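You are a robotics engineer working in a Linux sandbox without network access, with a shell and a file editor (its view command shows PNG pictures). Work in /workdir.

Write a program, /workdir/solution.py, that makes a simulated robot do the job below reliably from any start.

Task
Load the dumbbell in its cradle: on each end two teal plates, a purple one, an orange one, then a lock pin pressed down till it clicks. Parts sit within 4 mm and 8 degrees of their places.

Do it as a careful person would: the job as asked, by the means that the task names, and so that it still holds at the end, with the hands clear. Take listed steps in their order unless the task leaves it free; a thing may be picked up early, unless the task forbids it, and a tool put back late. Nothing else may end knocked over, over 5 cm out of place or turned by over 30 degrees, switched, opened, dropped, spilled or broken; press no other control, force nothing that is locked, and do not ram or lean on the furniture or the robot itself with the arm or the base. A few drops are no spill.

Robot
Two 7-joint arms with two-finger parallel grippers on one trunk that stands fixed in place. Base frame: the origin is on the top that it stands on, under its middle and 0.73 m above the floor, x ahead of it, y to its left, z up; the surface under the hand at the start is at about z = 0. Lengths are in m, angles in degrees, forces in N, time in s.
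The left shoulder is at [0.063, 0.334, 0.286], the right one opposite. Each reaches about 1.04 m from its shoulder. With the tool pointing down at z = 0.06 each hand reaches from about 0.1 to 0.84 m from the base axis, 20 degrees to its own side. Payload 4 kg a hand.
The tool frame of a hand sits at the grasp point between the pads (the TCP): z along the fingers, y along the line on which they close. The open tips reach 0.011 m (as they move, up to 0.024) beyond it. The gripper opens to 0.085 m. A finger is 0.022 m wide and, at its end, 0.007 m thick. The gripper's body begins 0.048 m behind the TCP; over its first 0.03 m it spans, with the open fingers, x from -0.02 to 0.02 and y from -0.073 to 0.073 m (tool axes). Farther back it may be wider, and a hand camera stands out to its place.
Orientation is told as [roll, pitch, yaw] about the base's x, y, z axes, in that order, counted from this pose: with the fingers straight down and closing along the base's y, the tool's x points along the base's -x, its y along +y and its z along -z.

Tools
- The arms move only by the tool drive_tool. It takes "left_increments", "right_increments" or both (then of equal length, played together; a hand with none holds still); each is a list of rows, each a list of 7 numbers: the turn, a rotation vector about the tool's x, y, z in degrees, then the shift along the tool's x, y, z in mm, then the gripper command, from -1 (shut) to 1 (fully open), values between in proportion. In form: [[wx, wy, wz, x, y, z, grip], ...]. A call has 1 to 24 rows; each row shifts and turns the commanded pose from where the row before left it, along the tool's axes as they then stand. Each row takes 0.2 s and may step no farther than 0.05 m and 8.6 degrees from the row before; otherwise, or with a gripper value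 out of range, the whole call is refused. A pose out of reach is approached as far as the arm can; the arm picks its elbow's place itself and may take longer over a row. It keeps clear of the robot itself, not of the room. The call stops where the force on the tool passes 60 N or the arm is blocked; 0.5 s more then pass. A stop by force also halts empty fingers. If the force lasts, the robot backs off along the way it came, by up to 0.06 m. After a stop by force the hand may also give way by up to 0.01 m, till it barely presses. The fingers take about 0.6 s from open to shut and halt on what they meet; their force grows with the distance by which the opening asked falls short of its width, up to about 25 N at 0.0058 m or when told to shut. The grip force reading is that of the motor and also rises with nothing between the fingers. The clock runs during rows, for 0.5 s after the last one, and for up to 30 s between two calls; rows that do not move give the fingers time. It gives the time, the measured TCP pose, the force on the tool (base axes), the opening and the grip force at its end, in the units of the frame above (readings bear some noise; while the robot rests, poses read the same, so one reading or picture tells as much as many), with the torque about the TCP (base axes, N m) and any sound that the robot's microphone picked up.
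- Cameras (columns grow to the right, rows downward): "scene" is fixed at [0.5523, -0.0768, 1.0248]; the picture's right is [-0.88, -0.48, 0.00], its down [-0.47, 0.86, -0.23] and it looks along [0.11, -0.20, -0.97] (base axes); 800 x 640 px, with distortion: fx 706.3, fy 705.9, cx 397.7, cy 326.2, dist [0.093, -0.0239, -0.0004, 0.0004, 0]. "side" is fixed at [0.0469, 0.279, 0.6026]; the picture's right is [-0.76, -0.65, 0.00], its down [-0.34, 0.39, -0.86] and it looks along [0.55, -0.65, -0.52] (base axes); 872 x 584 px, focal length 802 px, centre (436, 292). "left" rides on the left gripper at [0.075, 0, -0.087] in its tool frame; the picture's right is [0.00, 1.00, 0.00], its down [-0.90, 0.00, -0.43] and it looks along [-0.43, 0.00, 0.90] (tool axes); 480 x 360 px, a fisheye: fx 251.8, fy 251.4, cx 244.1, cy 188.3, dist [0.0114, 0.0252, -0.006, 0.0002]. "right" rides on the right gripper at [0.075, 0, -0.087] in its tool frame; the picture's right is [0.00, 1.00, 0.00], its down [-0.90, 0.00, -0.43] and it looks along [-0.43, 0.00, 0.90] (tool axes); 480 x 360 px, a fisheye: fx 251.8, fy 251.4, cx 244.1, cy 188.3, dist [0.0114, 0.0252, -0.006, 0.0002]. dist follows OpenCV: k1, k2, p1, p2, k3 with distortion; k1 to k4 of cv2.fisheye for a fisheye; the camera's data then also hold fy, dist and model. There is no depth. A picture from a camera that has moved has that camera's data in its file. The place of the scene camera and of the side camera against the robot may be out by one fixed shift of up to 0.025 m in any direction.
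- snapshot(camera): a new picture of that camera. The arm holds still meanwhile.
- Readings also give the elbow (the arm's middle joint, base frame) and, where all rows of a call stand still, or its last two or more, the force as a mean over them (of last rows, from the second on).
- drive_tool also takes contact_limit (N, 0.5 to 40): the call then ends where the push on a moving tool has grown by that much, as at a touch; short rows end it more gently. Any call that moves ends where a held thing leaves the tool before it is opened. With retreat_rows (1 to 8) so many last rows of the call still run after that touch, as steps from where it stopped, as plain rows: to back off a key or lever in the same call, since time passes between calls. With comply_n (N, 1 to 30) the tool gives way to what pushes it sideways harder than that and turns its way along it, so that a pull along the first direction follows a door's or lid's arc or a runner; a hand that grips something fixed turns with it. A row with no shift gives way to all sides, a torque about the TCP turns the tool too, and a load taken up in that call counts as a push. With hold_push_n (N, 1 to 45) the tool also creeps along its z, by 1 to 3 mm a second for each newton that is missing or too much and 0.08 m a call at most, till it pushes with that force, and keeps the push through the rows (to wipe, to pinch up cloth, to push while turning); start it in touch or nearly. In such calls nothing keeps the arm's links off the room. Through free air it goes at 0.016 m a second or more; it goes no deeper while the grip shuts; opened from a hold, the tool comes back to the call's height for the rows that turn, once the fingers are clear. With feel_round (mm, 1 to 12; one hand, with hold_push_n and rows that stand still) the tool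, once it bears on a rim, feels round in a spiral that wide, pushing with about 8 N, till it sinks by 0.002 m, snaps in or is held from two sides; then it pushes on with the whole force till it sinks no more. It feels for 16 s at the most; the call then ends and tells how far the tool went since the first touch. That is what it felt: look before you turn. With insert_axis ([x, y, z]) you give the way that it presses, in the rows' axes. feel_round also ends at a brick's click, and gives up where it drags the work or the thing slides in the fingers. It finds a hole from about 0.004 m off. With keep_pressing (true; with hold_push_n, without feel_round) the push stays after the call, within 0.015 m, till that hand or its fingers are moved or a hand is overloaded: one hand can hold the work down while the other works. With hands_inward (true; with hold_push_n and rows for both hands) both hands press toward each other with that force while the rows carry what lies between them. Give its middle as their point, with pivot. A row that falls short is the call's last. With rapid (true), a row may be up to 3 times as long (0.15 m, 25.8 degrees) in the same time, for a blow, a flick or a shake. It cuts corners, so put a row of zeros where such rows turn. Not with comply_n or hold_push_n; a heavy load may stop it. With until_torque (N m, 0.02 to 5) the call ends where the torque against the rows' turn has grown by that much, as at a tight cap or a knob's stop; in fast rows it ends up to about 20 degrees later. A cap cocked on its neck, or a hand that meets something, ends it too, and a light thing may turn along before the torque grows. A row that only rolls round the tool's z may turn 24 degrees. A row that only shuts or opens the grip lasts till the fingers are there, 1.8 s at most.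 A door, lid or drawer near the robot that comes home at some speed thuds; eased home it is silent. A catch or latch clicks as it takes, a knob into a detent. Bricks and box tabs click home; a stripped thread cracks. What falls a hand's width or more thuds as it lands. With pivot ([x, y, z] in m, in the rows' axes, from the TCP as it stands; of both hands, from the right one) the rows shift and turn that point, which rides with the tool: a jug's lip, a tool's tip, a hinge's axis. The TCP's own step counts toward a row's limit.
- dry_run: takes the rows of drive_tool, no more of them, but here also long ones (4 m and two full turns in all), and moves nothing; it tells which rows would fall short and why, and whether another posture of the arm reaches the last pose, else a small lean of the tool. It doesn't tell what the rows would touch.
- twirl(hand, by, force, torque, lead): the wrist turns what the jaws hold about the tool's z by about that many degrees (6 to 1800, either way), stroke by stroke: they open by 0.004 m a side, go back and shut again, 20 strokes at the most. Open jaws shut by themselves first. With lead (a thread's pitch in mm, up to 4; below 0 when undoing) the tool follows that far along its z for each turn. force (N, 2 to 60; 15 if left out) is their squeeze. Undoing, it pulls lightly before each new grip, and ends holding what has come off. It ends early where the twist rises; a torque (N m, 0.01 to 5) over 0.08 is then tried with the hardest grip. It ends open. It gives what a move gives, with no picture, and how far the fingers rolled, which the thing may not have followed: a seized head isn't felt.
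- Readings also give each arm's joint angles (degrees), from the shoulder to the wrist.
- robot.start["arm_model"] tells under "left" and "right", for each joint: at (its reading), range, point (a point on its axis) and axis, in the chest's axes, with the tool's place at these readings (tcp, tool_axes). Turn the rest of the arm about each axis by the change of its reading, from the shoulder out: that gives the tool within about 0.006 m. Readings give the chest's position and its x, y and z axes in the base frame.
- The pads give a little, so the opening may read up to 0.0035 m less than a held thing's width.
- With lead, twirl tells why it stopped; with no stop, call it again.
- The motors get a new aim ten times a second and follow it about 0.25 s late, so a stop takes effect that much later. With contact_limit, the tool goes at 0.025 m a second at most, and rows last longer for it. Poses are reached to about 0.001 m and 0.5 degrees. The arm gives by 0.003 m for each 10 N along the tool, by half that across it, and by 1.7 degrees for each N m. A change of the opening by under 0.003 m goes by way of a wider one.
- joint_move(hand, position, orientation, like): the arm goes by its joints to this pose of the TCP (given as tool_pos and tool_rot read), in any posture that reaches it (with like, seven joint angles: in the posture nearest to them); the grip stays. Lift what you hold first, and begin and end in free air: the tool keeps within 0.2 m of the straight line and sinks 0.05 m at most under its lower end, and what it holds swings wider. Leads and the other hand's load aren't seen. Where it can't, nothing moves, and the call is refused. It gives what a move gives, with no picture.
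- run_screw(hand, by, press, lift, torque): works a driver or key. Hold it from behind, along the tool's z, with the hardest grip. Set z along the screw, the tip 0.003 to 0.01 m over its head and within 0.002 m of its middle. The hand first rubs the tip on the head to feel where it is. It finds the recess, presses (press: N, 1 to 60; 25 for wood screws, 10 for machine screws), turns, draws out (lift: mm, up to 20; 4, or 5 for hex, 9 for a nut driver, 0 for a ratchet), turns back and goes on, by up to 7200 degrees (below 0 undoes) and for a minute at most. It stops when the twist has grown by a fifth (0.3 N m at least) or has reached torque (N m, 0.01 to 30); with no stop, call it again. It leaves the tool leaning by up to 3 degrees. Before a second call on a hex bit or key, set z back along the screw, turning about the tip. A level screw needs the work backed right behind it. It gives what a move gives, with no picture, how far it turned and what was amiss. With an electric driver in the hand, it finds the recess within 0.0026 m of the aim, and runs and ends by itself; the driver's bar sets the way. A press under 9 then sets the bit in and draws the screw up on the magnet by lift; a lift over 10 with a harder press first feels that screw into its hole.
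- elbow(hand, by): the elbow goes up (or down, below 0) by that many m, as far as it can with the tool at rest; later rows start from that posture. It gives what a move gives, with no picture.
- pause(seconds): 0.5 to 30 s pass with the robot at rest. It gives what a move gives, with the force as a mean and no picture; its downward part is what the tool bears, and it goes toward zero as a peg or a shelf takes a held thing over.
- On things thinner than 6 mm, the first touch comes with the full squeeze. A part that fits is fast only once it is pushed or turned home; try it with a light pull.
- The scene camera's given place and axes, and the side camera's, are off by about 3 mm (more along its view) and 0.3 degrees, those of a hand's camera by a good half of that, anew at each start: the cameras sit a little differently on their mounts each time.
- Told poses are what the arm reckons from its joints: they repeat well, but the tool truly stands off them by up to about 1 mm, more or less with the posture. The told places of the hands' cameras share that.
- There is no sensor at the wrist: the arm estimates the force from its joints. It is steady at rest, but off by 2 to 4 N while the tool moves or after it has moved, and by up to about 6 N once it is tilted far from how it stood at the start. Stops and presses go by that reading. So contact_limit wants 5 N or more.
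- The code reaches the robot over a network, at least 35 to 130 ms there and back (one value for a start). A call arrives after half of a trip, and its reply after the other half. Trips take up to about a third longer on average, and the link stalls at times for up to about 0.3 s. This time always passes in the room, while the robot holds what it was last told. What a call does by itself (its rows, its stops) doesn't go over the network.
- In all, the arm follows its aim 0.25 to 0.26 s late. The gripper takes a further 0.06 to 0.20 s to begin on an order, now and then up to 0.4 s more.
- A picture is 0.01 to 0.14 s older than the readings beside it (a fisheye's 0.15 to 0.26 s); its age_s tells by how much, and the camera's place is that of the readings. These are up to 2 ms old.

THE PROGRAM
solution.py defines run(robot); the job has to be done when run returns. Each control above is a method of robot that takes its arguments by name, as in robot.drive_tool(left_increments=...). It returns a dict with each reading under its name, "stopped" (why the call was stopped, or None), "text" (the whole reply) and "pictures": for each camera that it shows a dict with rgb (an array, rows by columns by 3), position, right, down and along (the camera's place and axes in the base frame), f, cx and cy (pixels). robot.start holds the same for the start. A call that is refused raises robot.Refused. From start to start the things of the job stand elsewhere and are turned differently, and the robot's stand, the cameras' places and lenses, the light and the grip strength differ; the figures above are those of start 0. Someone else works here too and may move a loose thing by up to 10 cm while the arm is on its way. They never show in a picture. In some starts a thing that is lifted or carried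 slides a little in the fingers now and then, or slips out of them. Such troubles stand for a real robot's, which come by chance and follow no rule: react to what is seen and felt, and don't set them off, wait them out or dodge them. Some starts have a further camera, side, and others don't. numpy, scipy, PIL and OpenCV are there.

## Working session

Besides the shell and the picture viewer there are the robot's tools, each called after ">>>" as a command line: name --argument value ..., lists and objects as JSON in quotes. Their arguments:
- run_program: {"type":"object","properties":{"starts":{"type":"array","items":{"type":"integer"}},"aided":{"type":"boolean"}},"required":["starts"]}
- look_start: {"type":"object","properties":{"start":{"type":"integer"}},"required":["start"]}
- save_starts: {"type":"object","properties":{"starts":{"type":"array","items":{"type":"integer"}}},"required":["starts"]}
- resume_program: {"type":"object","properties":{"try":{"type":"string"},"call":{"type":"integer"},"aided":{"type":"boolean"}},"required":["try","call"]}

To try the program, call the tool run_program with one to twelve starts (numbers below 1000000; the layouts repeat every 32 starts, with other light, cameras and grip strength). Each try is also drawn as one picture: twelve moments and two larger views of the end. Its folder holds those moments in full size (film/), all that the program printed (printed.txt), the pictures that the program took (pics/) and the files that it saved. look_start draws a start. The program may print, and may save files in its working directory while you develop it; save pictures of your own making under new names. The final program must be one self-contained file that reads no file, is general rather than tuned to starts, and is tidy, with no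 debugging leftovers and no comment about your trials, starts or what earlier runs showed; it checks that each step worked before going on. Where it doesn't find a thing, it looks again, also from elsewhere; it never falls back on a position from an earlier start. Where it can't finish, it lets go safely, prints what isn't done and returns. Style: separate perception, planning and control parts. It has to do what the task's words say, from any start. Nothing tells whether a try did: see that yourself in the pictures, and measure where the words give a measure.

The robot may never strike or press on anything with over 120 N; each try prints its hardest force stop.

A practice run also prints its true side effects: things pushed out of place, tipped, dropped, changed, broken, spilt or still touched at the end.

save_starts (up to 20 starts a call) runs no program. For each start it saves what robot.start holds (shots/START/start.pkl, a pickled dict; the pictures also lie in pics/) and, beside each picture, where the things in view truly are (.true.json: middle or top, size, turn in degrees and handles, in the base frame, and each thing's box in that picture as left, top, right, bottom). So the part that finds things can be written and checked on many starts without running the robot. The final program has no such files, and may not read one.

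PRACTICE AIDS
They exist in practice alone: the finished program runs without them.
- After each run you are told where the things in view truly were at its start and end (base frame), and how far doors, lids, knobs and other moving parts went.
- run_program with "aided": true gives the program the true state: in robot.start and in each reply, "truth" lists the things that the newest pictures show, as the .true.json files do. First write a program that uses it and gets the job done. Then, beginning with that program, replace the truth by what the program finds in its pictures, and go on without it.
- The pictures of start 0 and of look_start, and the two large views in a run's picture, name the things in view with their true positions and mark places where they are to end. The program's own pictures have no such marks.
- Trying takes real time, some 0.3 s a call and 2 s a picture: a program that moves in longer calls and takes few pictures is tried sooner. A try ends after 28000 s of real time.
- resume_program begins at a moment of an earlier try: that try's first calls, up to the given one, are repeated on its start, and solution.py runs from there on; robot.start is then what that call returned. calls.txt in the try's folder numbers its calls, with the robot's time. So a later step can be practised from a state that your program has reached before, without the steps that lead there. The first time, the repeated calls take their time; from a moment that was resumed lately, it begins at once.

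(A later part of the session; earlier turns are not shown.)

View /workdir/v/slips029.png

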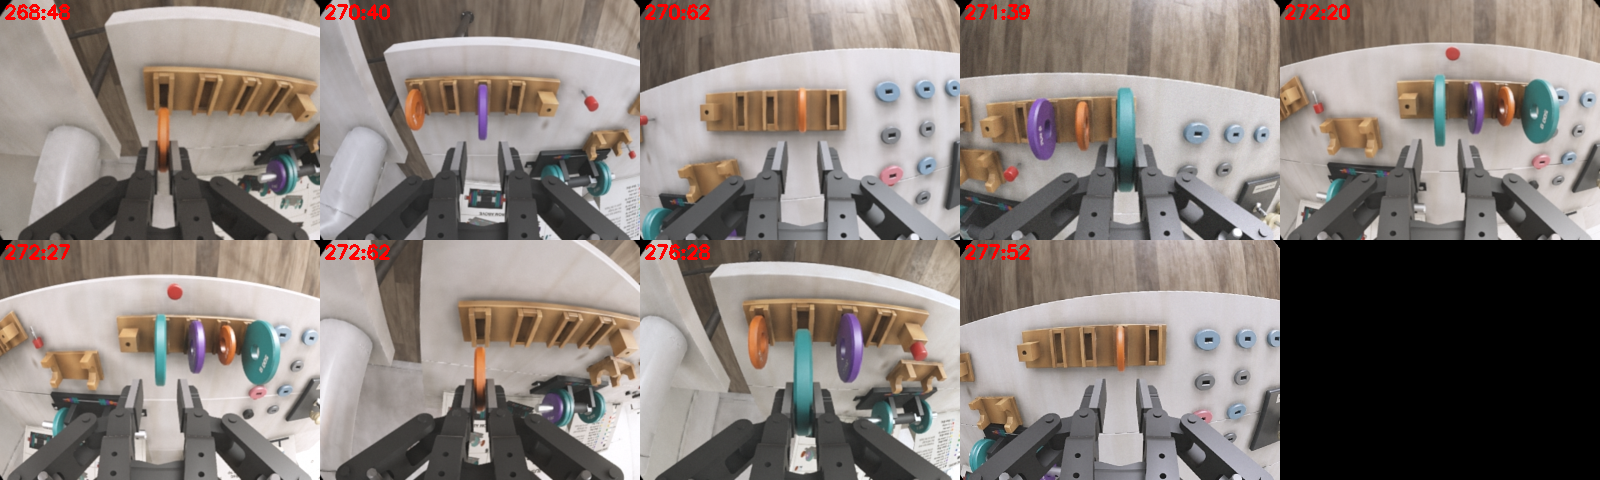

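>>> run_program --starts '[280,281,284,286,287,288,290,292,293,295,298,307]'

```text
start 280: the program ran to its end; ended at 639 s after 350 calls; force stops 0; side effects: none; picture: runs/030_start280/film.png
truly, at the start (base frame, m): dumbbell bar middle [0.521, -0.3, 0.032], turned -177.0 degrees; large weight plate middle [0.266, -0.227, 0.054], turned -90.0 degrees; large weight plate middle [0.356, -0.228, 0.054], turned -90.0 degrees; medium weight plate middle [0.311, -0.228, 0.044], turned -90.0 degrees; small weight plate middle [0.221, -0.227, 0.037], turned -90.0 degrees; large weight plate middle [0.688, -0.197, 0.054], turned -86.0 degrees; large weight plate middle [0.823, -0.189, 0.054], turned -86.0 degrees; medium weight plate middle [0.733, -0.194, 0.044], turned -86.0 degrees; small weight plate middle [0.778, -0.192, 0.037], turned -86.0 degrees; lock pin middle [0.369, -0.152, 0.021], turned 100.0 degrees; lock pin middle [0.627, -0.354, 0.021], turned 88.0 degrees; dumbbell leaflet middle [0.42, -0.648, 0.133], turned -174.0 degrees; bar rest middle [0.521, -0.3, 0.019], turned -177.0 degrees; plate rack middle [0.311, -0.228, 0.019], turned 180.0 degrees
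truly, at the end (base frame, m): dumbbell bar middle [0.539, -0.415, 0.059], turned 180.0 degrees; large weight plate middle [0.468, -0.415, 0.058], turned -90.0 degrees; large weight plate middle [0.48, -0.415, 0.058], turned -90.0 degrees; medium weight plate middle [0.457, -0.415, 0.058], turned -90.0 degrees; small weight plate middle [0.448, -0.415, 0.058], turned -90.0 degrees; large weight plate middle [0.599, -0.415, 0.058], turned -90.0 degrees; large weight plate middle [0.611, -0.415, 0.058], turned -90.0 degrees; medium weight plate middle [0.621, -0.415, 0.058], turned -90.0 degrees; small weight plate middle [0.63, -0.415, 0.058], turned -90.0 degrees; lock pin middle [0.434, -0.415, 0.064], turned 10.0 degrees; lock pin middle [0.645, -0.415, 0.064], turned -3.0 degrees; plate rack middle [0.311, -0.228, 0.019], turned 180.0 degrees; dumbbell leaflet middle [0.42, -0.648, 0.133], turned -174.0 degrees; bar rest middle [0.52, -0.301, 0.019], turned -177.0 degrees
The dumbbell is loaded and locked.

start 281: the program ran to its end; ended at 696 s after 382 calls; force stops 0; side effects: none; picture: runs/030_start281/film.png
truly, at the start (base frame, m): dumbbell bar middle [0.553, -0.309, 0.032], turned -179.0 degrees; large weight plate middle [0.298, -0.226, 0.054], turned -81.0 degrees; large weight plate middle [0.387, -0.213, 0.054], turned -81.0 degrees; medium weight plate middle [0.342, -0.22, 0.044], turned -81.0 degrees; small weight plate middle [0.253, -0.233, 0.037], turned -81.0 degrees; large weight plate middle [0.708, -0.2, 0.054], turned -90.0 degrees; large weight plate middle [0.843, -0.199, 0.054], turned -90.0 degrees; medium weight plate middle [0.753, -0.2, 0.044], turned -90.0 degrees; small weight plate middle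 [0.798, -0.2, 0.037], turned -90.0 degrees; lock pin middle [0.443, -0.373, 0.021], turned 30.0 degrees; lock pin middle [0.624, -0.179, 0.021], turned -90.0 degrees; plate rack middle [0.342, -0.22, 0.019], turned -171.0 degrees; plate rack middle [0.753, -0.2, 0.019], turned -180.0 degrees; bar rest middle [0.553, -0.309, 0.019], turned -179.0 degrees; dumbbell leaflet middle [0.441, -0.636, 0.133], turned 170.0 degrees
truly, at the end (base frame, m): dumbbell bar middle [0.539, -0.415, 0.059], turned 180.0 degrees; large weight plate middle [0.468, -0.415, 0.058], turned -90.0 degrees; large weight plate middle [0.479, -0.415, 0.058], turned -90.0 degrees; medium weight plate middle [0.457, -0.415, 0.058], turned -90.0 degrees; small weight plate middle [0.448, -0.415, 0.058], turned -90.0 degrees; large weight plate middle [0.599, -0.415, 0.058], turned -90.0 degrees; large weight plate middle [0.61, -0.415, 0.058], turned -90.0 degrees; medium weight plate middle [0.621, -0.415, 0.058], turned -90.0 degrees; small weight plate middle [0.63, -0.415, 0.058], turned -90.0 degrees; lock pin middle [0.645, -0.415, 0.064], turned 108.0 degrees; lock pin middle [0.433, -0.415, 0.064], turned -165.0 degrees; plate rack middle [0.342, -0.22, 0.019], turned -171.0 degrees; dumbbell leaflet middle [0.441, -0.636, 0.133], turned 170.0 degrees; bar rest middle [0.553, -0.309, 0.019], turned -179.0 degrees
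The dumbbell is loaded and locked.

start 284: the program ran to its end; ended at 589 s after 334 calls; force stops 0; side effects: none; picture: runs/030_start284/film.png
truly, at the start (base frame, m): dumbbell bar middle [0.613, -0.415, 0.032], turned 179.0 degrees; large weight plate middle [0.322, -0.336, 0.054], turned -84.0 degrees; large weight plate middle [0.411, -0.326, 0.054], turned -84.0 degrees; medium weight plate middle [0.366, -0.331, 0.044], turned -84.0 degrees; small weight plate middle [0.277, -0.341, 0.037], turned -84.0 degrees; large weight plate middle [0.731, -0.297, 0.054], turned -92.0 degrees; large weight plate middle [0.866, -0.302, 0.054], turned -92.0 degrees; medium weight plate middle [0.776, -0.298, 0.044], turned -92.0 degrees; small weight plate middle [0.821, -0.3, 0.037], turned -92.0 degrees; lock pin middle [0.483, -0.275, 0.021], turned -41.0 degrees; lock pin middle [0.686, -0.212, 0.021], turned 14.0 degrees; dumbbell leaflet middle [0.478, -0.688, 0.133], turned -164.0 degrees; plate rack middle [0.366, -0.331, 0.019], turned -174.0 degrees; bar rest middle [0.581, -0.365, 0.019], turned 179.0 degrees
truly, at the end (base frame, m): dumbbell bar middle [0.59, -0.465, 0.059], turned -180.0 degrees; large weight plate middle [0.518, -0.465, 0.058], turned 90.0 degrees; large weight plate middle [0.53, -0.465, 0.058], turned -90.0 degrees; medium weight plate middle [0.508, -0.465, 0.058], turned -90.0 degrees; small weight plate middle [0.499, -0.465, 0.058], turned 90.0 degrees; large weight plate middle [0.649, -0.465, 0.058], turned -90.0 degrees; large weight plate middle [0.661, -0.465, 0.058], turned -90.0 degrees; medium weight plate middle [0.672, -0.465, 0.058], turned -90.0 degrees; small weight plate middle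 [0.681, -0.465, 0.058], turned -90.0 degrees; lock pin middle [0.484, -0.465, 0.065], turned -116.0 degrees; lock pin middle [0.695, -0.465, 0.064], turned -61.0 degrees; plate rack middle [0.366, -0.331, 0.019], turned -174.0 degrees; bar rest middle [0.581, -0.365, 0.019], turned 179.0 degrees
The dumbbell is loaded and locked.

start 286: the program ran to its end; ended at 698 s after 390 calls; force stops 0; side effects: none; picture: runs/030_start286/film.png
truly, at the start (base frame, m): dumbbell bar middle [0.514, -0.317, 0.032], turned -176.0 degrees; large weight plate middle [0.289, -0.214, 0.054], turned -85.0 degrees; large weight plate middle [0.379, -0.206, 0.054], turned -85.0 degrees; medium weight plate middle [0.334, -0.21, 0.044], turned -85.0 degrees; small weight plate middle [0.244, -0.217, 0.037], turned -85.0 degrees; large weight plate middle [0.705, -0.225, 0.054], turned -95.0 degrees; large weight plate middle [0.839, -0.237, 0.054], turned -95.0 degrees; medium weight plate middle [0.75, -0.229, 0.044], turned -95.0 degrees; small weight plate middle [0.794, -0.233, 0.037], turned -95.0 degrees; lock pin middle [0.451, -0.237, 0.021], turned 2.0 degrees; lock pin middle [0.613, -0.406, 0.021], turned -178.0 degrees; dumbbell leaflet middle [0.464, -0.624, 0.133], turned 178.0 degrees; bar rest middle [0.514, -0.317, 0.019], turned -176.0 degrees
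truly, at the end (base frame, m): dumbbell bar middle [0.539, -0.415, 0.059], turned 180.0 degrees; large weight plate middle [0.468, -0.415, 0.058], turned -90.0 degrees; large weight plate middle [0.48, -0.415, 0.058], turned -90.0 degrees; medium weight plate middle [0.457, -0.415, 0.058], turned -90.0 degrees; small weight plate middle [0.448, -0.415, 0.058], turned -90.0 degrees; large weight plate middle [0.599, -0.415, 0.058], turned -90.0 degrees; large weight plate middle [0.611, -0.415, 0.058], turned -90.0 degrees; medium weight plate middle [0.621, -0.415, 0.058], turned -90.0 degrees; small weight plate middle [0.63, -0.415, 0.058], turned -90.0 degrees; lock pin middle [0.434, -0.415, 0.064], turned -73.0 degrees; lock pin middle [0.645, -0.415, 0.065], turned -49.0 degrees; plate rack middle [0.334, -0.21, 0.019], turned -175.0 degrees; bar rest middle [0.514, -0.317, 0.019], turned -177.0 degrees; dumbbell leaflet middle [0.464, -0.624, 0.133], turned 178.0 degrees
The dumbbell is loaded and locked.

start 287: the program ran to its end; ended at 676 s after 374 calls; force stops 0; side effects: none; picture: runs/030_start287/film.png
truly, at the start (base frame, m): dumbbell bar middle [0.64, -0.405, 0.032], turned 180.0 degrees; large weight plate middle [0.381, -0.332, 0.054], turned -92.0 degrees; large weight plate middle [0.471, -0.336, 0.054], turned -92.0 degrees; medium weight plate middle [0.426, -0.334, 0.044], turned -92.0 degrees; small weight plate middle [0.336, -0.331, 0.037], turned -92.0 degrees; large weight plate middle [0.699, -0.288, 0.054], turned -89.0 degrees; large weight plate middle [0.834, -0.287, 0.054], turned -89.0 degrees; medium weight plate middle [0.744, -0.288, 0.044], turned -89.0 degrees; small weight plate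 middle [0.789, -0.288, 0.037], turned -89.0 degrees; lock pin middle [0.523, -0.271, 0.021], turned 92.0 degrees; lock pin middle [0.748, -0.45, 0.009], turned -144.0 degrees; plate rack middle [0.426, -0.334, 0.019], turned 178.0 degrees; bar rest middle [0.64, -0.405, 0.019], turned 180.0 degrees; dumbbell leaflet middle [0.574, -0.745, 0.133], turned -162.0 degrees
truly, at the end (base frame, m): dumbbell bar middle [0.639, -0.515, 0.059], turned 180.0 degrees; large weight plate middle [0.568, -0.515, 0.058], turned -90.0 degrees; large weight plate middle [0.579, -0.515, 0.058], turned -90.0 degrees; medium weight plate middle [0.557, -0.515, 0.058], turned -90.0 degrees; small weight plate middle [0.548, -0.515, 0.058], turned -90.0 degrees; large weight plate middle [0.699, -0.515, 0.058], turned -90.0 degrees; large weight plate middle [0.71, -0.515, 0.058], turned -90.0 degrees; medium weight plate middle [0.721, -0.515, 0.058], turned -90.0 degrees; small weight plate middle [0.73, -0.515, 0.058], turned -90.0 degrees; lock pin middle [0.534, -0.515, 0.065], turned 16.0 degrees; lock pin middle [0.744, -0.515, 0.065], turned -24.0 degrees; plate rack middle [0.426, -0.334, 0.019], turned 178.0 degrees
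The dumbbell is loaded and locked.

start 288: the program ran to its end; ended at 1054 s after 602 calls; force stops 0; side effects: none; picture: runs/030_start288/film.png
truly, at the start (base frame, m): dumbbell bar middle [0.557, -0.305, 0.032], turned 178.0 degrees; large weight plate middle [0.317, -0.225, 0.054], turned -88.0 degrees; large weight plate middle [0.407, -0.222, 0.054], turned -88.0 degrees; medium weight plate middle [0.362, -0.224, 0.044], turned -88.0 degrees; small weight plate middle [0.272, -0.227, 0.037], turned -88.0 degrees; large weight plate middle [0.69, -0.207, 0.054], turned -94.0 degrees; large weight plate middle [0.825, -0.216, 0.054], turned -94.0 degrees; medium weight plate middle [0.735, -0.21, 0.044], turned -94.0 degrees; small weight plate middle [0.78, -0.213, 0.037], turned -94.0 degrees; lock pin middle [0.47, -0.407, 0.021], turned -102.0 degrees; lock pin middle [0.621, -0.384, 0.021], turned -18.0 degrees; dumbbell leaflet middle [0.463, -0.589, 0.133], turned 169.0 degrees; bar rest middle [0.557, -0.305, 0.019], turned 178.0 degrees; plate rack middle [0.362, -0.224, 0.019], turned -178.0 degrees
truly, at the end (base frame, m): dumbbell bar middle [0.541, -0.415, 0.059], turned 180.0 degrees; large weight plate middle [0.47, -0.415, 0.058], turned -90.0 degrees; large weight plate middle [0.481, -0.415, 0.058], turned -90.0 degrees; medium weight plate middle [0.459, -0.415, 0.058], turned -90.0 degrees; small weight plate middle [0.45, -0.415, 0.058], turned -90.0 degrees; large weight plate middle [0.601, -0.415, 0.058], turned -90.0 degrees; large weight plate middle [0.612, -0.415, 0.058], turned -90.0 degrees; medium weight plate middle [0.623, -0.415, 0.058], turned -90.0 degrees; small weight plate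 middle [0.632, -0.415, 0.058], turned 90.0 degrees; lock pin middle [0.647, -0.415, 0.064], turned 162.0 degrees; lock pin middle [0.436, -0.415, 0.064], turned -6.0 degrees; plate rack middle [0.363, -0.224, 0.019], turned -178.0 degrees; dumbbell leaflet middle [0.463, -0.589, 0.133], turned 169.0 degrees; bar rest middle [0.556, -0.306, 0.019], turned 178.0 degrees
Setback: the pin sits too badly in the fingers.
Setback: the right arm was stopped: stopped in row 6 (right hand): the held thing left the tool; the commanded pose is now the measured one.
Setback: the right arm was stopped: stopped in row 14 (right hand): the held thing left the tool; the commanded pose is now the measured one.
Setback: the orange plate is not where it should be.
The dumbbell is loaded and locked.

start 290: the program ran to its end; ended at 569 s after 312 calls; force stops 0; side effects: none; picture: runs/030_start290/film.png
truly, at the start (base frame, m): dumbbell bar middle [0.548, -0.402, 0.031], turned 80.0 degrees; large weight plate middle [0.322, -0.262, 0.054], turned -95.0 degrees; large weight plate middle [0.411, -0.269, 0.054], turned -95.0 degrees; medium weight plate middle [0.367, -0.266, 0.044], turned -95.0 degrees; small weight plate middle [0.277, -0.258, 0.037], turned -95.0 degrees; large weight plate middle [0.672, -0.254, 0.054], turned -94.0 degrees; large weight plate middle [0.807, -0.262, 0.054], turned -94.0 degrees; medium weight plate middle [0.717, -0.257, 0.044], turned -94.0 degrees; small weight plate middle [0.762, -0.26, 0.037], turned -94.0 degrees; lock pin middle [0.439, -0.366, 0.021], turned -5.0 degrees; lock pin middle [0.742, -0.334, 0.021], turned 12.0 degrees; dumbbell leaflet middle [0.455, -0.708, 0.133], turned -177.0 degrees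; bar rest middle [0.54, -0.355, 0.019], turned -180.0 degrees; plate rack middle [0.367, -0.266, 0.019], turned 175.0 degrees; plate rack middle [0.717, -0.257, 0.019], turned 176.0 degrees
truly, at the end (base frame, m): dumbbell bar middle [0.54, -0.465, 0.059], turned 0.0 degrees; large weight plate middle [0.469, -0.465, 0.058], turned -90.0 degrees; large weight plate middle [0.481, -0.465, 0.058], turned -90.0 degrees; medium weight plate middle [0.458, -0.465, 0.058], turned -90.0 degrees; small weight plate middle [0.449, -0.465, 0.058], turned -90.0 degrees; large weight plate middle [0.6, -0.465, 0.058], turned -90.0 degrees; large weight plate middle [0.612, -0.465, 0.058], turned -90.0 degrees; medium weight plate middle [0.622, -0.465, 0.058], turned -90.0 degrees; small weight plate middle [0.631, -0.465, 0.058], turned -90.0 degrees; lock pin middle [0.435, -0.465, 0.064], turned -81.0 degrees; lock pin middle [0.646, -0.465, 0.064], turned -63.0 degrees; plate rack middle [0.366, -0.266, 0.019], turned 175.0 degrees; bar rest middle [0.54, -0.355, 0.019], turned -180.0 degrees
The dumbbell is loaded and locked.

start 292: the program ran to its end; ended at 561 s after 320 calls; force stops 0; side effects: none; picture: runs/030_start292/film.png
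truly, at the start (base frame, m): dumbbell bar middle [0.531, -0.326, 0.031], turned 85.0 degrees; large weight plate middle [0.297, -0.251, 0.054], turned -94.0 degrees; large weight plate middle [0.387, -0.257, 0.054], turned -94.0 degrees; medium weight plate middle [0.342, -0.254, 0.044], turned -94.0 degrees; small weight plate middle [0.252, -0.247, 0.037], turned -94.0 degrees; large weight plate middle [0.693, -0.281, 0.054], turned -101.0 degrees; large weight plate middle [0.825, -0.308, 0.054], turned -101.0 degrees; medium weight plate middle [0.737, -0.29, 0.044], turned -101.0 degrees; small weight plate middle [0.781, -0.299, 0.037], turned -101.0 degrees; lock pin middle [0.45, -0.157, 0.021], turned -130.0 degrees; lock pin middle [0.623, -0.18, 0.021], turned 176.0 degrees; dumbbell leaflet middle [0.436, -0.676, 0.133], turned -171.0 degrees; bar rest middle [0.54, -0.305, 0.019], turned 180.0 degrees; plate rack middle [0.342, -0.254, 0.019], turned 176.0 degrees; plate rack middle [0.737, -0.29, 0.019], turned 169.0 degrees
truly, at the end (base frame, m): dumbbell bar middle [0.539, -0.415, 0.059], turned 0.0 degrees; large weight plate middle [0.467, -0.415, 0.058], turned -90.0 degrees; large weight plate middle [0.479, -0.415, 0.058], turned -90.0 degrees; medium weight plate middle [0.457, -0.415, 0.058], turned -90.0 degrees; small weight plate middle [0.447, -0.415, 0.058], turned -90.0 degrees; large weight plate middle [0.598, -0.415, 0.058], turned -90.0 degrees; large weight plate middle [0.61, -0.415, 0.058], turned -90.0 degrees; medium weight plate middle [0.621, -0.415, 0.058], turned -90.0 degrees; small weight plate middle [0.63, -0.415, 0.058], turned -90.0 degrees; lock pin middle [0.433, -0.415, 0.065], turned 139.0 degrees;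 lock pin middle [0.644, -0.415, 0.064], turned 98.0 degrees; plate rack middle [0.342, -0.254, 0.019], turned 176.0 degrees; bar rest middle [0.54, -0.305, 0.019], turned 180.0 degrees; dumbbell leaflet middle [0.436, -0.676, 0.133], turned -171.0 degrees
The dumbbell is loaded and locked.

start 293: the program ran to its end; ended at 648 s after 364 calls; force stops 0; side effects: none; picture: runs/030_start293/film.png
truly, at the start (base frame, m): dumbbell bar middle [0.715, -0.368, 0.021], turned -166.0 degrees; large weight plate middle [0.283, -0.267, 0.054], turned -84.0 degrees; large weight plate middle [0.373, -0.258, 0.054], turned -84.0 degrees; medium weight plate middle [0.328, -0.263, 0.044], turned -84.0 degrees; small weight plate middle [0.238, -0.272, 0.037], turned -84.0 degrees; large weight plate middle [0.658, -0.211, 0.054], turned -93.0 degrees; large weight plate middle [0.792, -0.218, 0.054], turned -93.0 degrees; medium weight plate middle [0.702, -0.213, 0.044], turned -93.0 degrees; small weight plate middle [0.747, -0.216, 0.037], turned -93.0 degrees; lock pin middle [0.427, -0.37, 0.021], turned 171.0 degrees; lock pin middle [0.619, -0.289, 0.021], turned -103.0 degrees; plate rack middle [0.328, -0.263, 0.019], turned -174.0 degrees; dumbbell leaflet middle [0.431, -0.653, 0.133], turned 179.0 degrees; bar rest middle [0.54, -0.305, 0.019], turned 180.0 degrees
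truly, at the end (base frame, m): dumbbell bar middle [0.538, -0.415, 0.059], turned 180.0 degrees; large weight plate middle [0.467, -0.415, 0.058], turned -90.0 degrees; large weight plate middle [0.478, -0.415, 0.058], turned -90.0 degrees; medium weight plate middle [0.456, -0.415, 0.058], turned -90.0 degrees; small weight plate middle [0.447, -0.415, 0.058], turned -90.0 degrees; large weight plate middle [0.598, -0.415, 0.058], turned -90.0 degrees; large weight plate middle [0.609, -0.415, 0.058], turned -90.0 degrees; medium weight plate middle [0.62, -0.415, 0.058], turned -90.0 degrees; small weight plate middle [0.629, -0.415, 0.058], turned -90.0 degrees; lock pin middle [0.643, -0.415, 0.064], turned 112.0 degrees; lock pin middle [0.433, -0.415, 0.064], turned 152.0 degrees; plate rack middle [0.328, -0.263, 0.019], turned -174.0 degrees; dumbbell leaflet middle [0.431, -0.653, 0.133], turned 179.0 degrees; bar rest middle [0.54, -0.305, 0.019], turned 180.0 degrees
Setback: the right arm was stopped: stopped in row 6 (right hand): the held thing left the tool; the commanded pose is now the measured one.
The dumbbell is loaded and locked.

start 295: the program ran to its end; ended at 679 s after 384 calls; force stops 0; side effects: none; picture: runs/030_start295/film.png
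truly, at the start (base frame, m): dumbbell bar middle [0.721, -0.365, 0.02], turned -32.0 degrees; large weight plate middle [0.271, -0.3, 0.054], turned -81.0 degrees; large weight plate middle [0.36, -0.285, 0.054], turned -81.0 degrees; medium weight plate middle [0.316, -0.293, 0.044], turned -81.0 degrees; small weight plate middle [0.227, -0.307, 0.037], turned -81.0 degrees; large weight plate middle [0.695, -0.225, 0.054], turned -90.0 degrees; large weight plate middle [0.83, -0.225, 0.054], turned -90.0 degrees; medium weight plate middle [0.74, -0.225, 0.044], turned -90.0 degrees; small weight plate middle [0.785, -0.225, 0.037], turned -90.0 degrees; lock pin middle [0.437, -0.279, 0.021], turned 178.0 degrees; lock pin middle [0.623, -0.155, 0.021], turned -150.0 degrees; dumbbell leaflet middle [0.486, -0.642, 0.133], turned -170.0 degrees; plate rack middle [0.316, -0.293, 0.019], turned -171.0 degrees; bar rest middle [0.54, -0.305, 0.019], turned 180.0 degrees
truly, at the end (base frame, m): dumbbell bar middle [0.539, -0.415, 0.059], turned 0.0 degrees; large weight plate middle [0.468, -0.415, 0.058], turned -90.0 degrees; large weight plate middle [0.48, -0.415, 0.058], turned -90.0 degrees; medium weight plate middle [0.457, -0.415, 0.058], turned 90.0 degrees; small weight plate middle [0.448, -0.415, 0.058], turned 90.0 degrees; large weight plate middle [0.599, -0.415, 0.058], turned -90.0 degrees; large weight plate middle [0.611, -0.415, 0.058], turned -90.0 degrees; medium weight plate middle [0.621, -0.415, 0.058], turned -90.0 degrees; small weight plate middle [0.63, -0.415, 0.058], turned -90.0 degrees; lock pin middle [0.434, -0.415, 0.065], turned 163.0 degrees; lock pin middle [0.645, -0.415, 0.064], turned 151.0 degrees; plate rack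 middle [0.316, -0.293, 0.019], turned -171.0 degrees; bar rest middle [0.54, -0.305, 0.019], turned 180.0 degrees; dumbbell leaflet middle [0.486, -0.642, 0.133], turned -170.0 degrees
Setback: the teal plate lies too badly for this grip.
The dumbbell is loaded and locked.

start 298: the program ran to its end; ended at 828 s after 469 calls; force stops 0; side effects: none; picture: runs/030_start298/film.png
truly, at the start (base frame, m): dumbbell bar middle [0.538, -0.314, 0.032], turned 178.0 degrees; large weight plate middle [0.331, -0.207, 0.054], turned -91.0 degrees; large weight plate middle [0.421, -0.209, 0.054], turned -91.0 degrees; medium weight plate middle [0.376, -0.208, 0.044], turned -91.0 degrees; small weight plate middle [0.286, -0.207, 0.037], turned -91.0 degrees; large weight plate middle [0.695, -0.239, 0.054], turned -90.0 degrees; large weight plate middle [0.83, -0.238, 0.054], turned -90.0 degrees; medium weight plate middle [0.74, -0.239, 0.044], turned -90.0 degrees; small weight plate middle [0.785, -0.239, 0.037], turned -90.0 degrees; lock pin middle [0.439, -0.378, 0.021], turned 112.0 degrees; lock pin middle [0.724, -0.166, 0.021], turned 71.0 degrees; dumbbell leaflet middle [0.492, -0.655, 0.133], turned 173.0 degrees; plate rack middle [0.376, -0.208, 0.019], turned 179.0 degrees; bar rest middle [0.538, -0.314, 0.019], turned 178.0 degrees; plate rack middle [0.74, -0.239, 0.019], turned -180.0 degrees
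truly, at the end (base frame, m): dumbbell bar middle [0.54, -0.415, 0.059], turned 180.0 degrees; large weight plate middle [0.468, -0.415, 0.058], turned -90.0 degrees; large weight plate middle [0.48, -0.415, 0.058], turned -90.0 degrees; medium weight plate middle [0.458, -0.415, 0.058], turned -90.0 degrees; small weight plate middle [0.448, -0.415, 0.058], turned -90.0 degrees; large weight plate middle [0.599, -0.415, 0.058], turned -90.0 degrees; large weight plate middle [0.611, -0.415, 0.058], turned -90.0 degrees; medium weight plate middle [0.621, -0.415, 0.058], turned 90.0 degrees; small weight plate middle [0.631, -0.415, 0.058], turned -91.0 degrees; lock pin middle [0.645, -0.415, 0.064], turned -139.0 degrees; lock pin middle [0.434, -0.415, 0.065], turned 86.0 degrees; plate rack middle [0.376, -0.208, 0.019], turned 179.0 degrees; bar rest middle [0.537, -0.315, 0.019], turned 178.0 degrees; dumbbell leaflet middle [0.492, -0.655, 0.133], turned 173.0 degrees
Setback: the right arm was stopped: stopped in row 6 (right hand): the held thing left the tool; the commanded pose is now the measured one.
Setback: the right arm was stopped: stopped in row 17 (right hand): the held thing left the tool; the commanded pose is now the measured one.
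Setback: the right arm was stopped: stopped in row 15 (right hand): the held thing left the tool; the commanded pose is now the measured one.
The dumbbell is loaded and locked.

start 307: the program ran to its end; ended at 660 s after 361 calls; force stops 0; side effects: none; picture: runs/030_start307/film.png
truly, at the start (base frame, m): dumbbell bar middle [0.572, -0.3, 0.032], turned 180.0 degrees; large weight plate middle [0.334, -0.207, 0.054], turned -85.0 degrees; large weight plate middle [0.423, -0.199, 0.054], turned -85.0 degrees; medium weight plate middle [0.378, -0.203, 0.044], turned -85.0 degrees; small weight plate middle [0.289, -0.211, 0.037], turned -85.0 degrees; large weight plate middle [0.665, -0.203, 0.054], turned -96.0 degrees; large weight plate middle [0.799, -0.217, 0.054], turned -96.0 degrees; medium weight plate middle [0.709, -0.208, 0.044], turned -96.0 degrees; small weight plate middle [0.754, -0.213, 0.037], turned -96.0 degrees; lock pin middle [0.437, -0.378, 0.021], turned -20.0 degrees; lock pin middle [0.629, -0.386, 0.021], turned -12.0 degrees; dumbbell leaflet middle [0.476, -0.581, 0.133], turned 176.0 degrees; plate rack middle [0.378, -0.203, 0.019], turned -175.0 degrees; plate rack middle [0.709, -0.208, 0.019], turned 174.0 degrees; bar rest middle [0.572, -0.3, 0.019], turned 180.0 degrees
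truly, at the end (base frame, m): dumbbell bar middle [0.541, -0.415, 0.059], turned 180.0 degrees; large weight plate middle [0.47, -0.415, 0.058], turned -90.0 degrees; large weight plate middle [0.482, -0.415, 0.058], turned -90.0 degrees; medium weight plate middle [0.459, -0.415, 0.058], turned -90.0 degrees; small weight plate middle [0.45, -0.415, 0.058], turned -90.0 degrees; large weight plate middle [0.601, -0.415, 0.058], turned -90.0 degrees; large weight plate middle [0.613, -0.415, 0.058], turned -90.0 degrees; medium weight plate middle [0.623, -0.415, 0.058], turned -90.0 degrees; small weight plate middle [0.632, -0.415, 0.058], turned -90.0 degrees; lock pin middle [0.647, -0.415, 0.064], turned -107.0 degrees; lock pin middle [0.436, -0.415, 0.064], turned -73.0 degrees; plate rack middle [0.379, -0.203, 0.019], turned -175.0 degrees; dumbbell leaflet middle [0.476, -0.581, 0.133], turned 176.0 degrees; bar rest middle [0.572, -0.3, 0.019], turned 180.0 degrees
The dumbbell is loaded and locked.
```

```bash
cd /workdir && md5sum solution.py v/solution_final1.py runs/030_start288/solution.py; cat runs/029_start*/printed.txt runs/030_start*/printed.txt | sed 's/row [0-9]*/row N/' | sort | uniq -c; grep -l "left the tool" runs/029_start*/printed.txt runs/030_start*/printed.txt | wc -l
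```

```text
96277f4dac3b74f74583505c5233dc11  solution.py
96277f4dac3b74f74583505c5233dc11  v/solution_final1.py
96277f4dac3b74f74583505c5233dc11  runs/030_start288/solution.py
      1 Setback: the orange plate is not where it should be.
      1 Setback: the orange plate lies too badly for this grip.
      1 Setback: the pin sits too badly in the fingers.
     16 Setback: the right arm was stopped: stopped in row N (right hand): the held thing left the tool; the commanded pose is now the measured one.
      1 Setback: the teal plate lies too badly for this grip.
     23 The dumbbell is loaded and locked.
9
```

View /workdir/runs/030_start288/film.png

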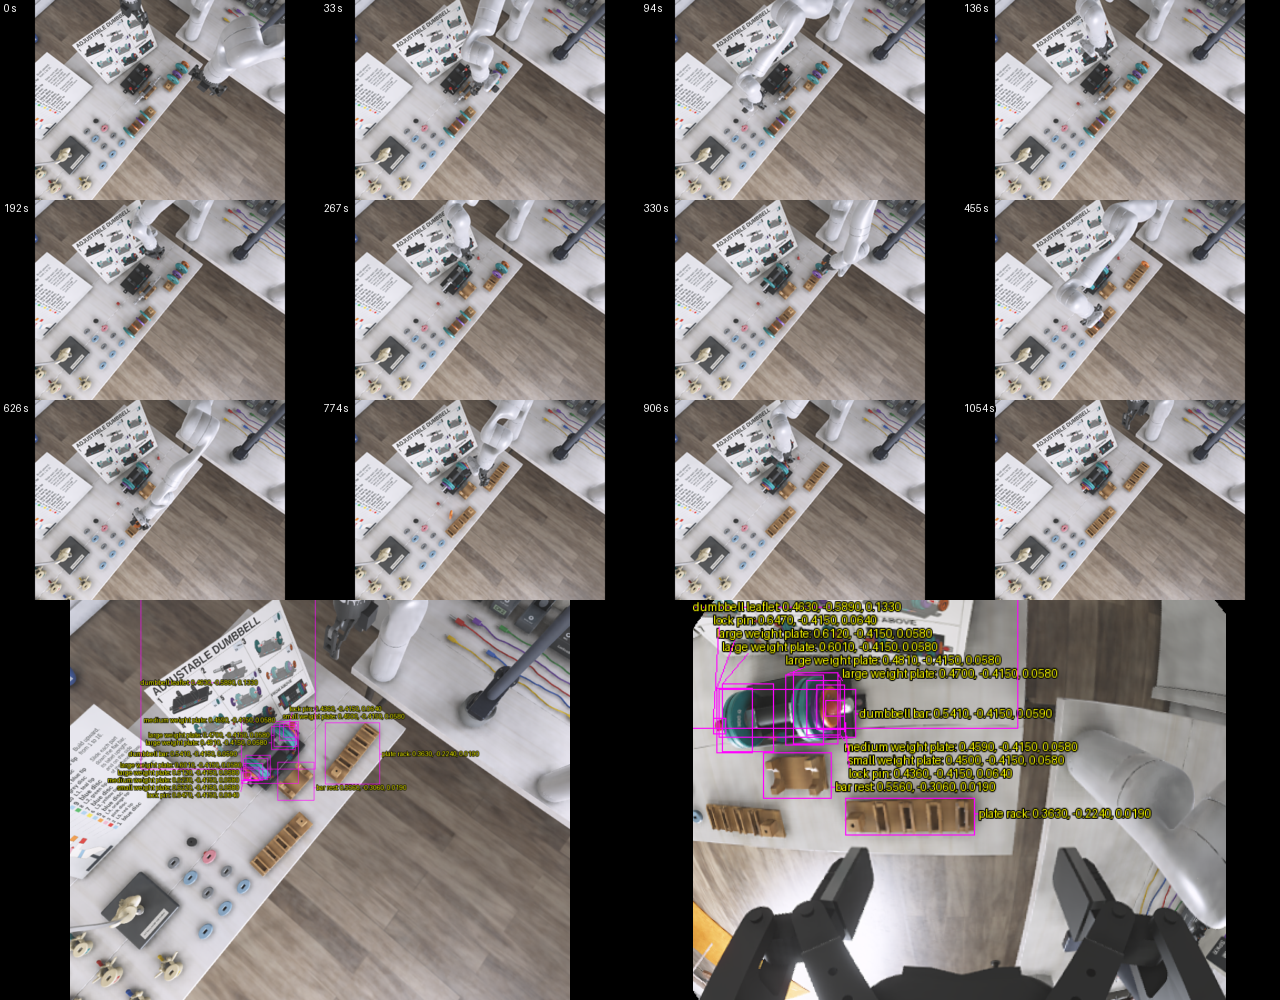

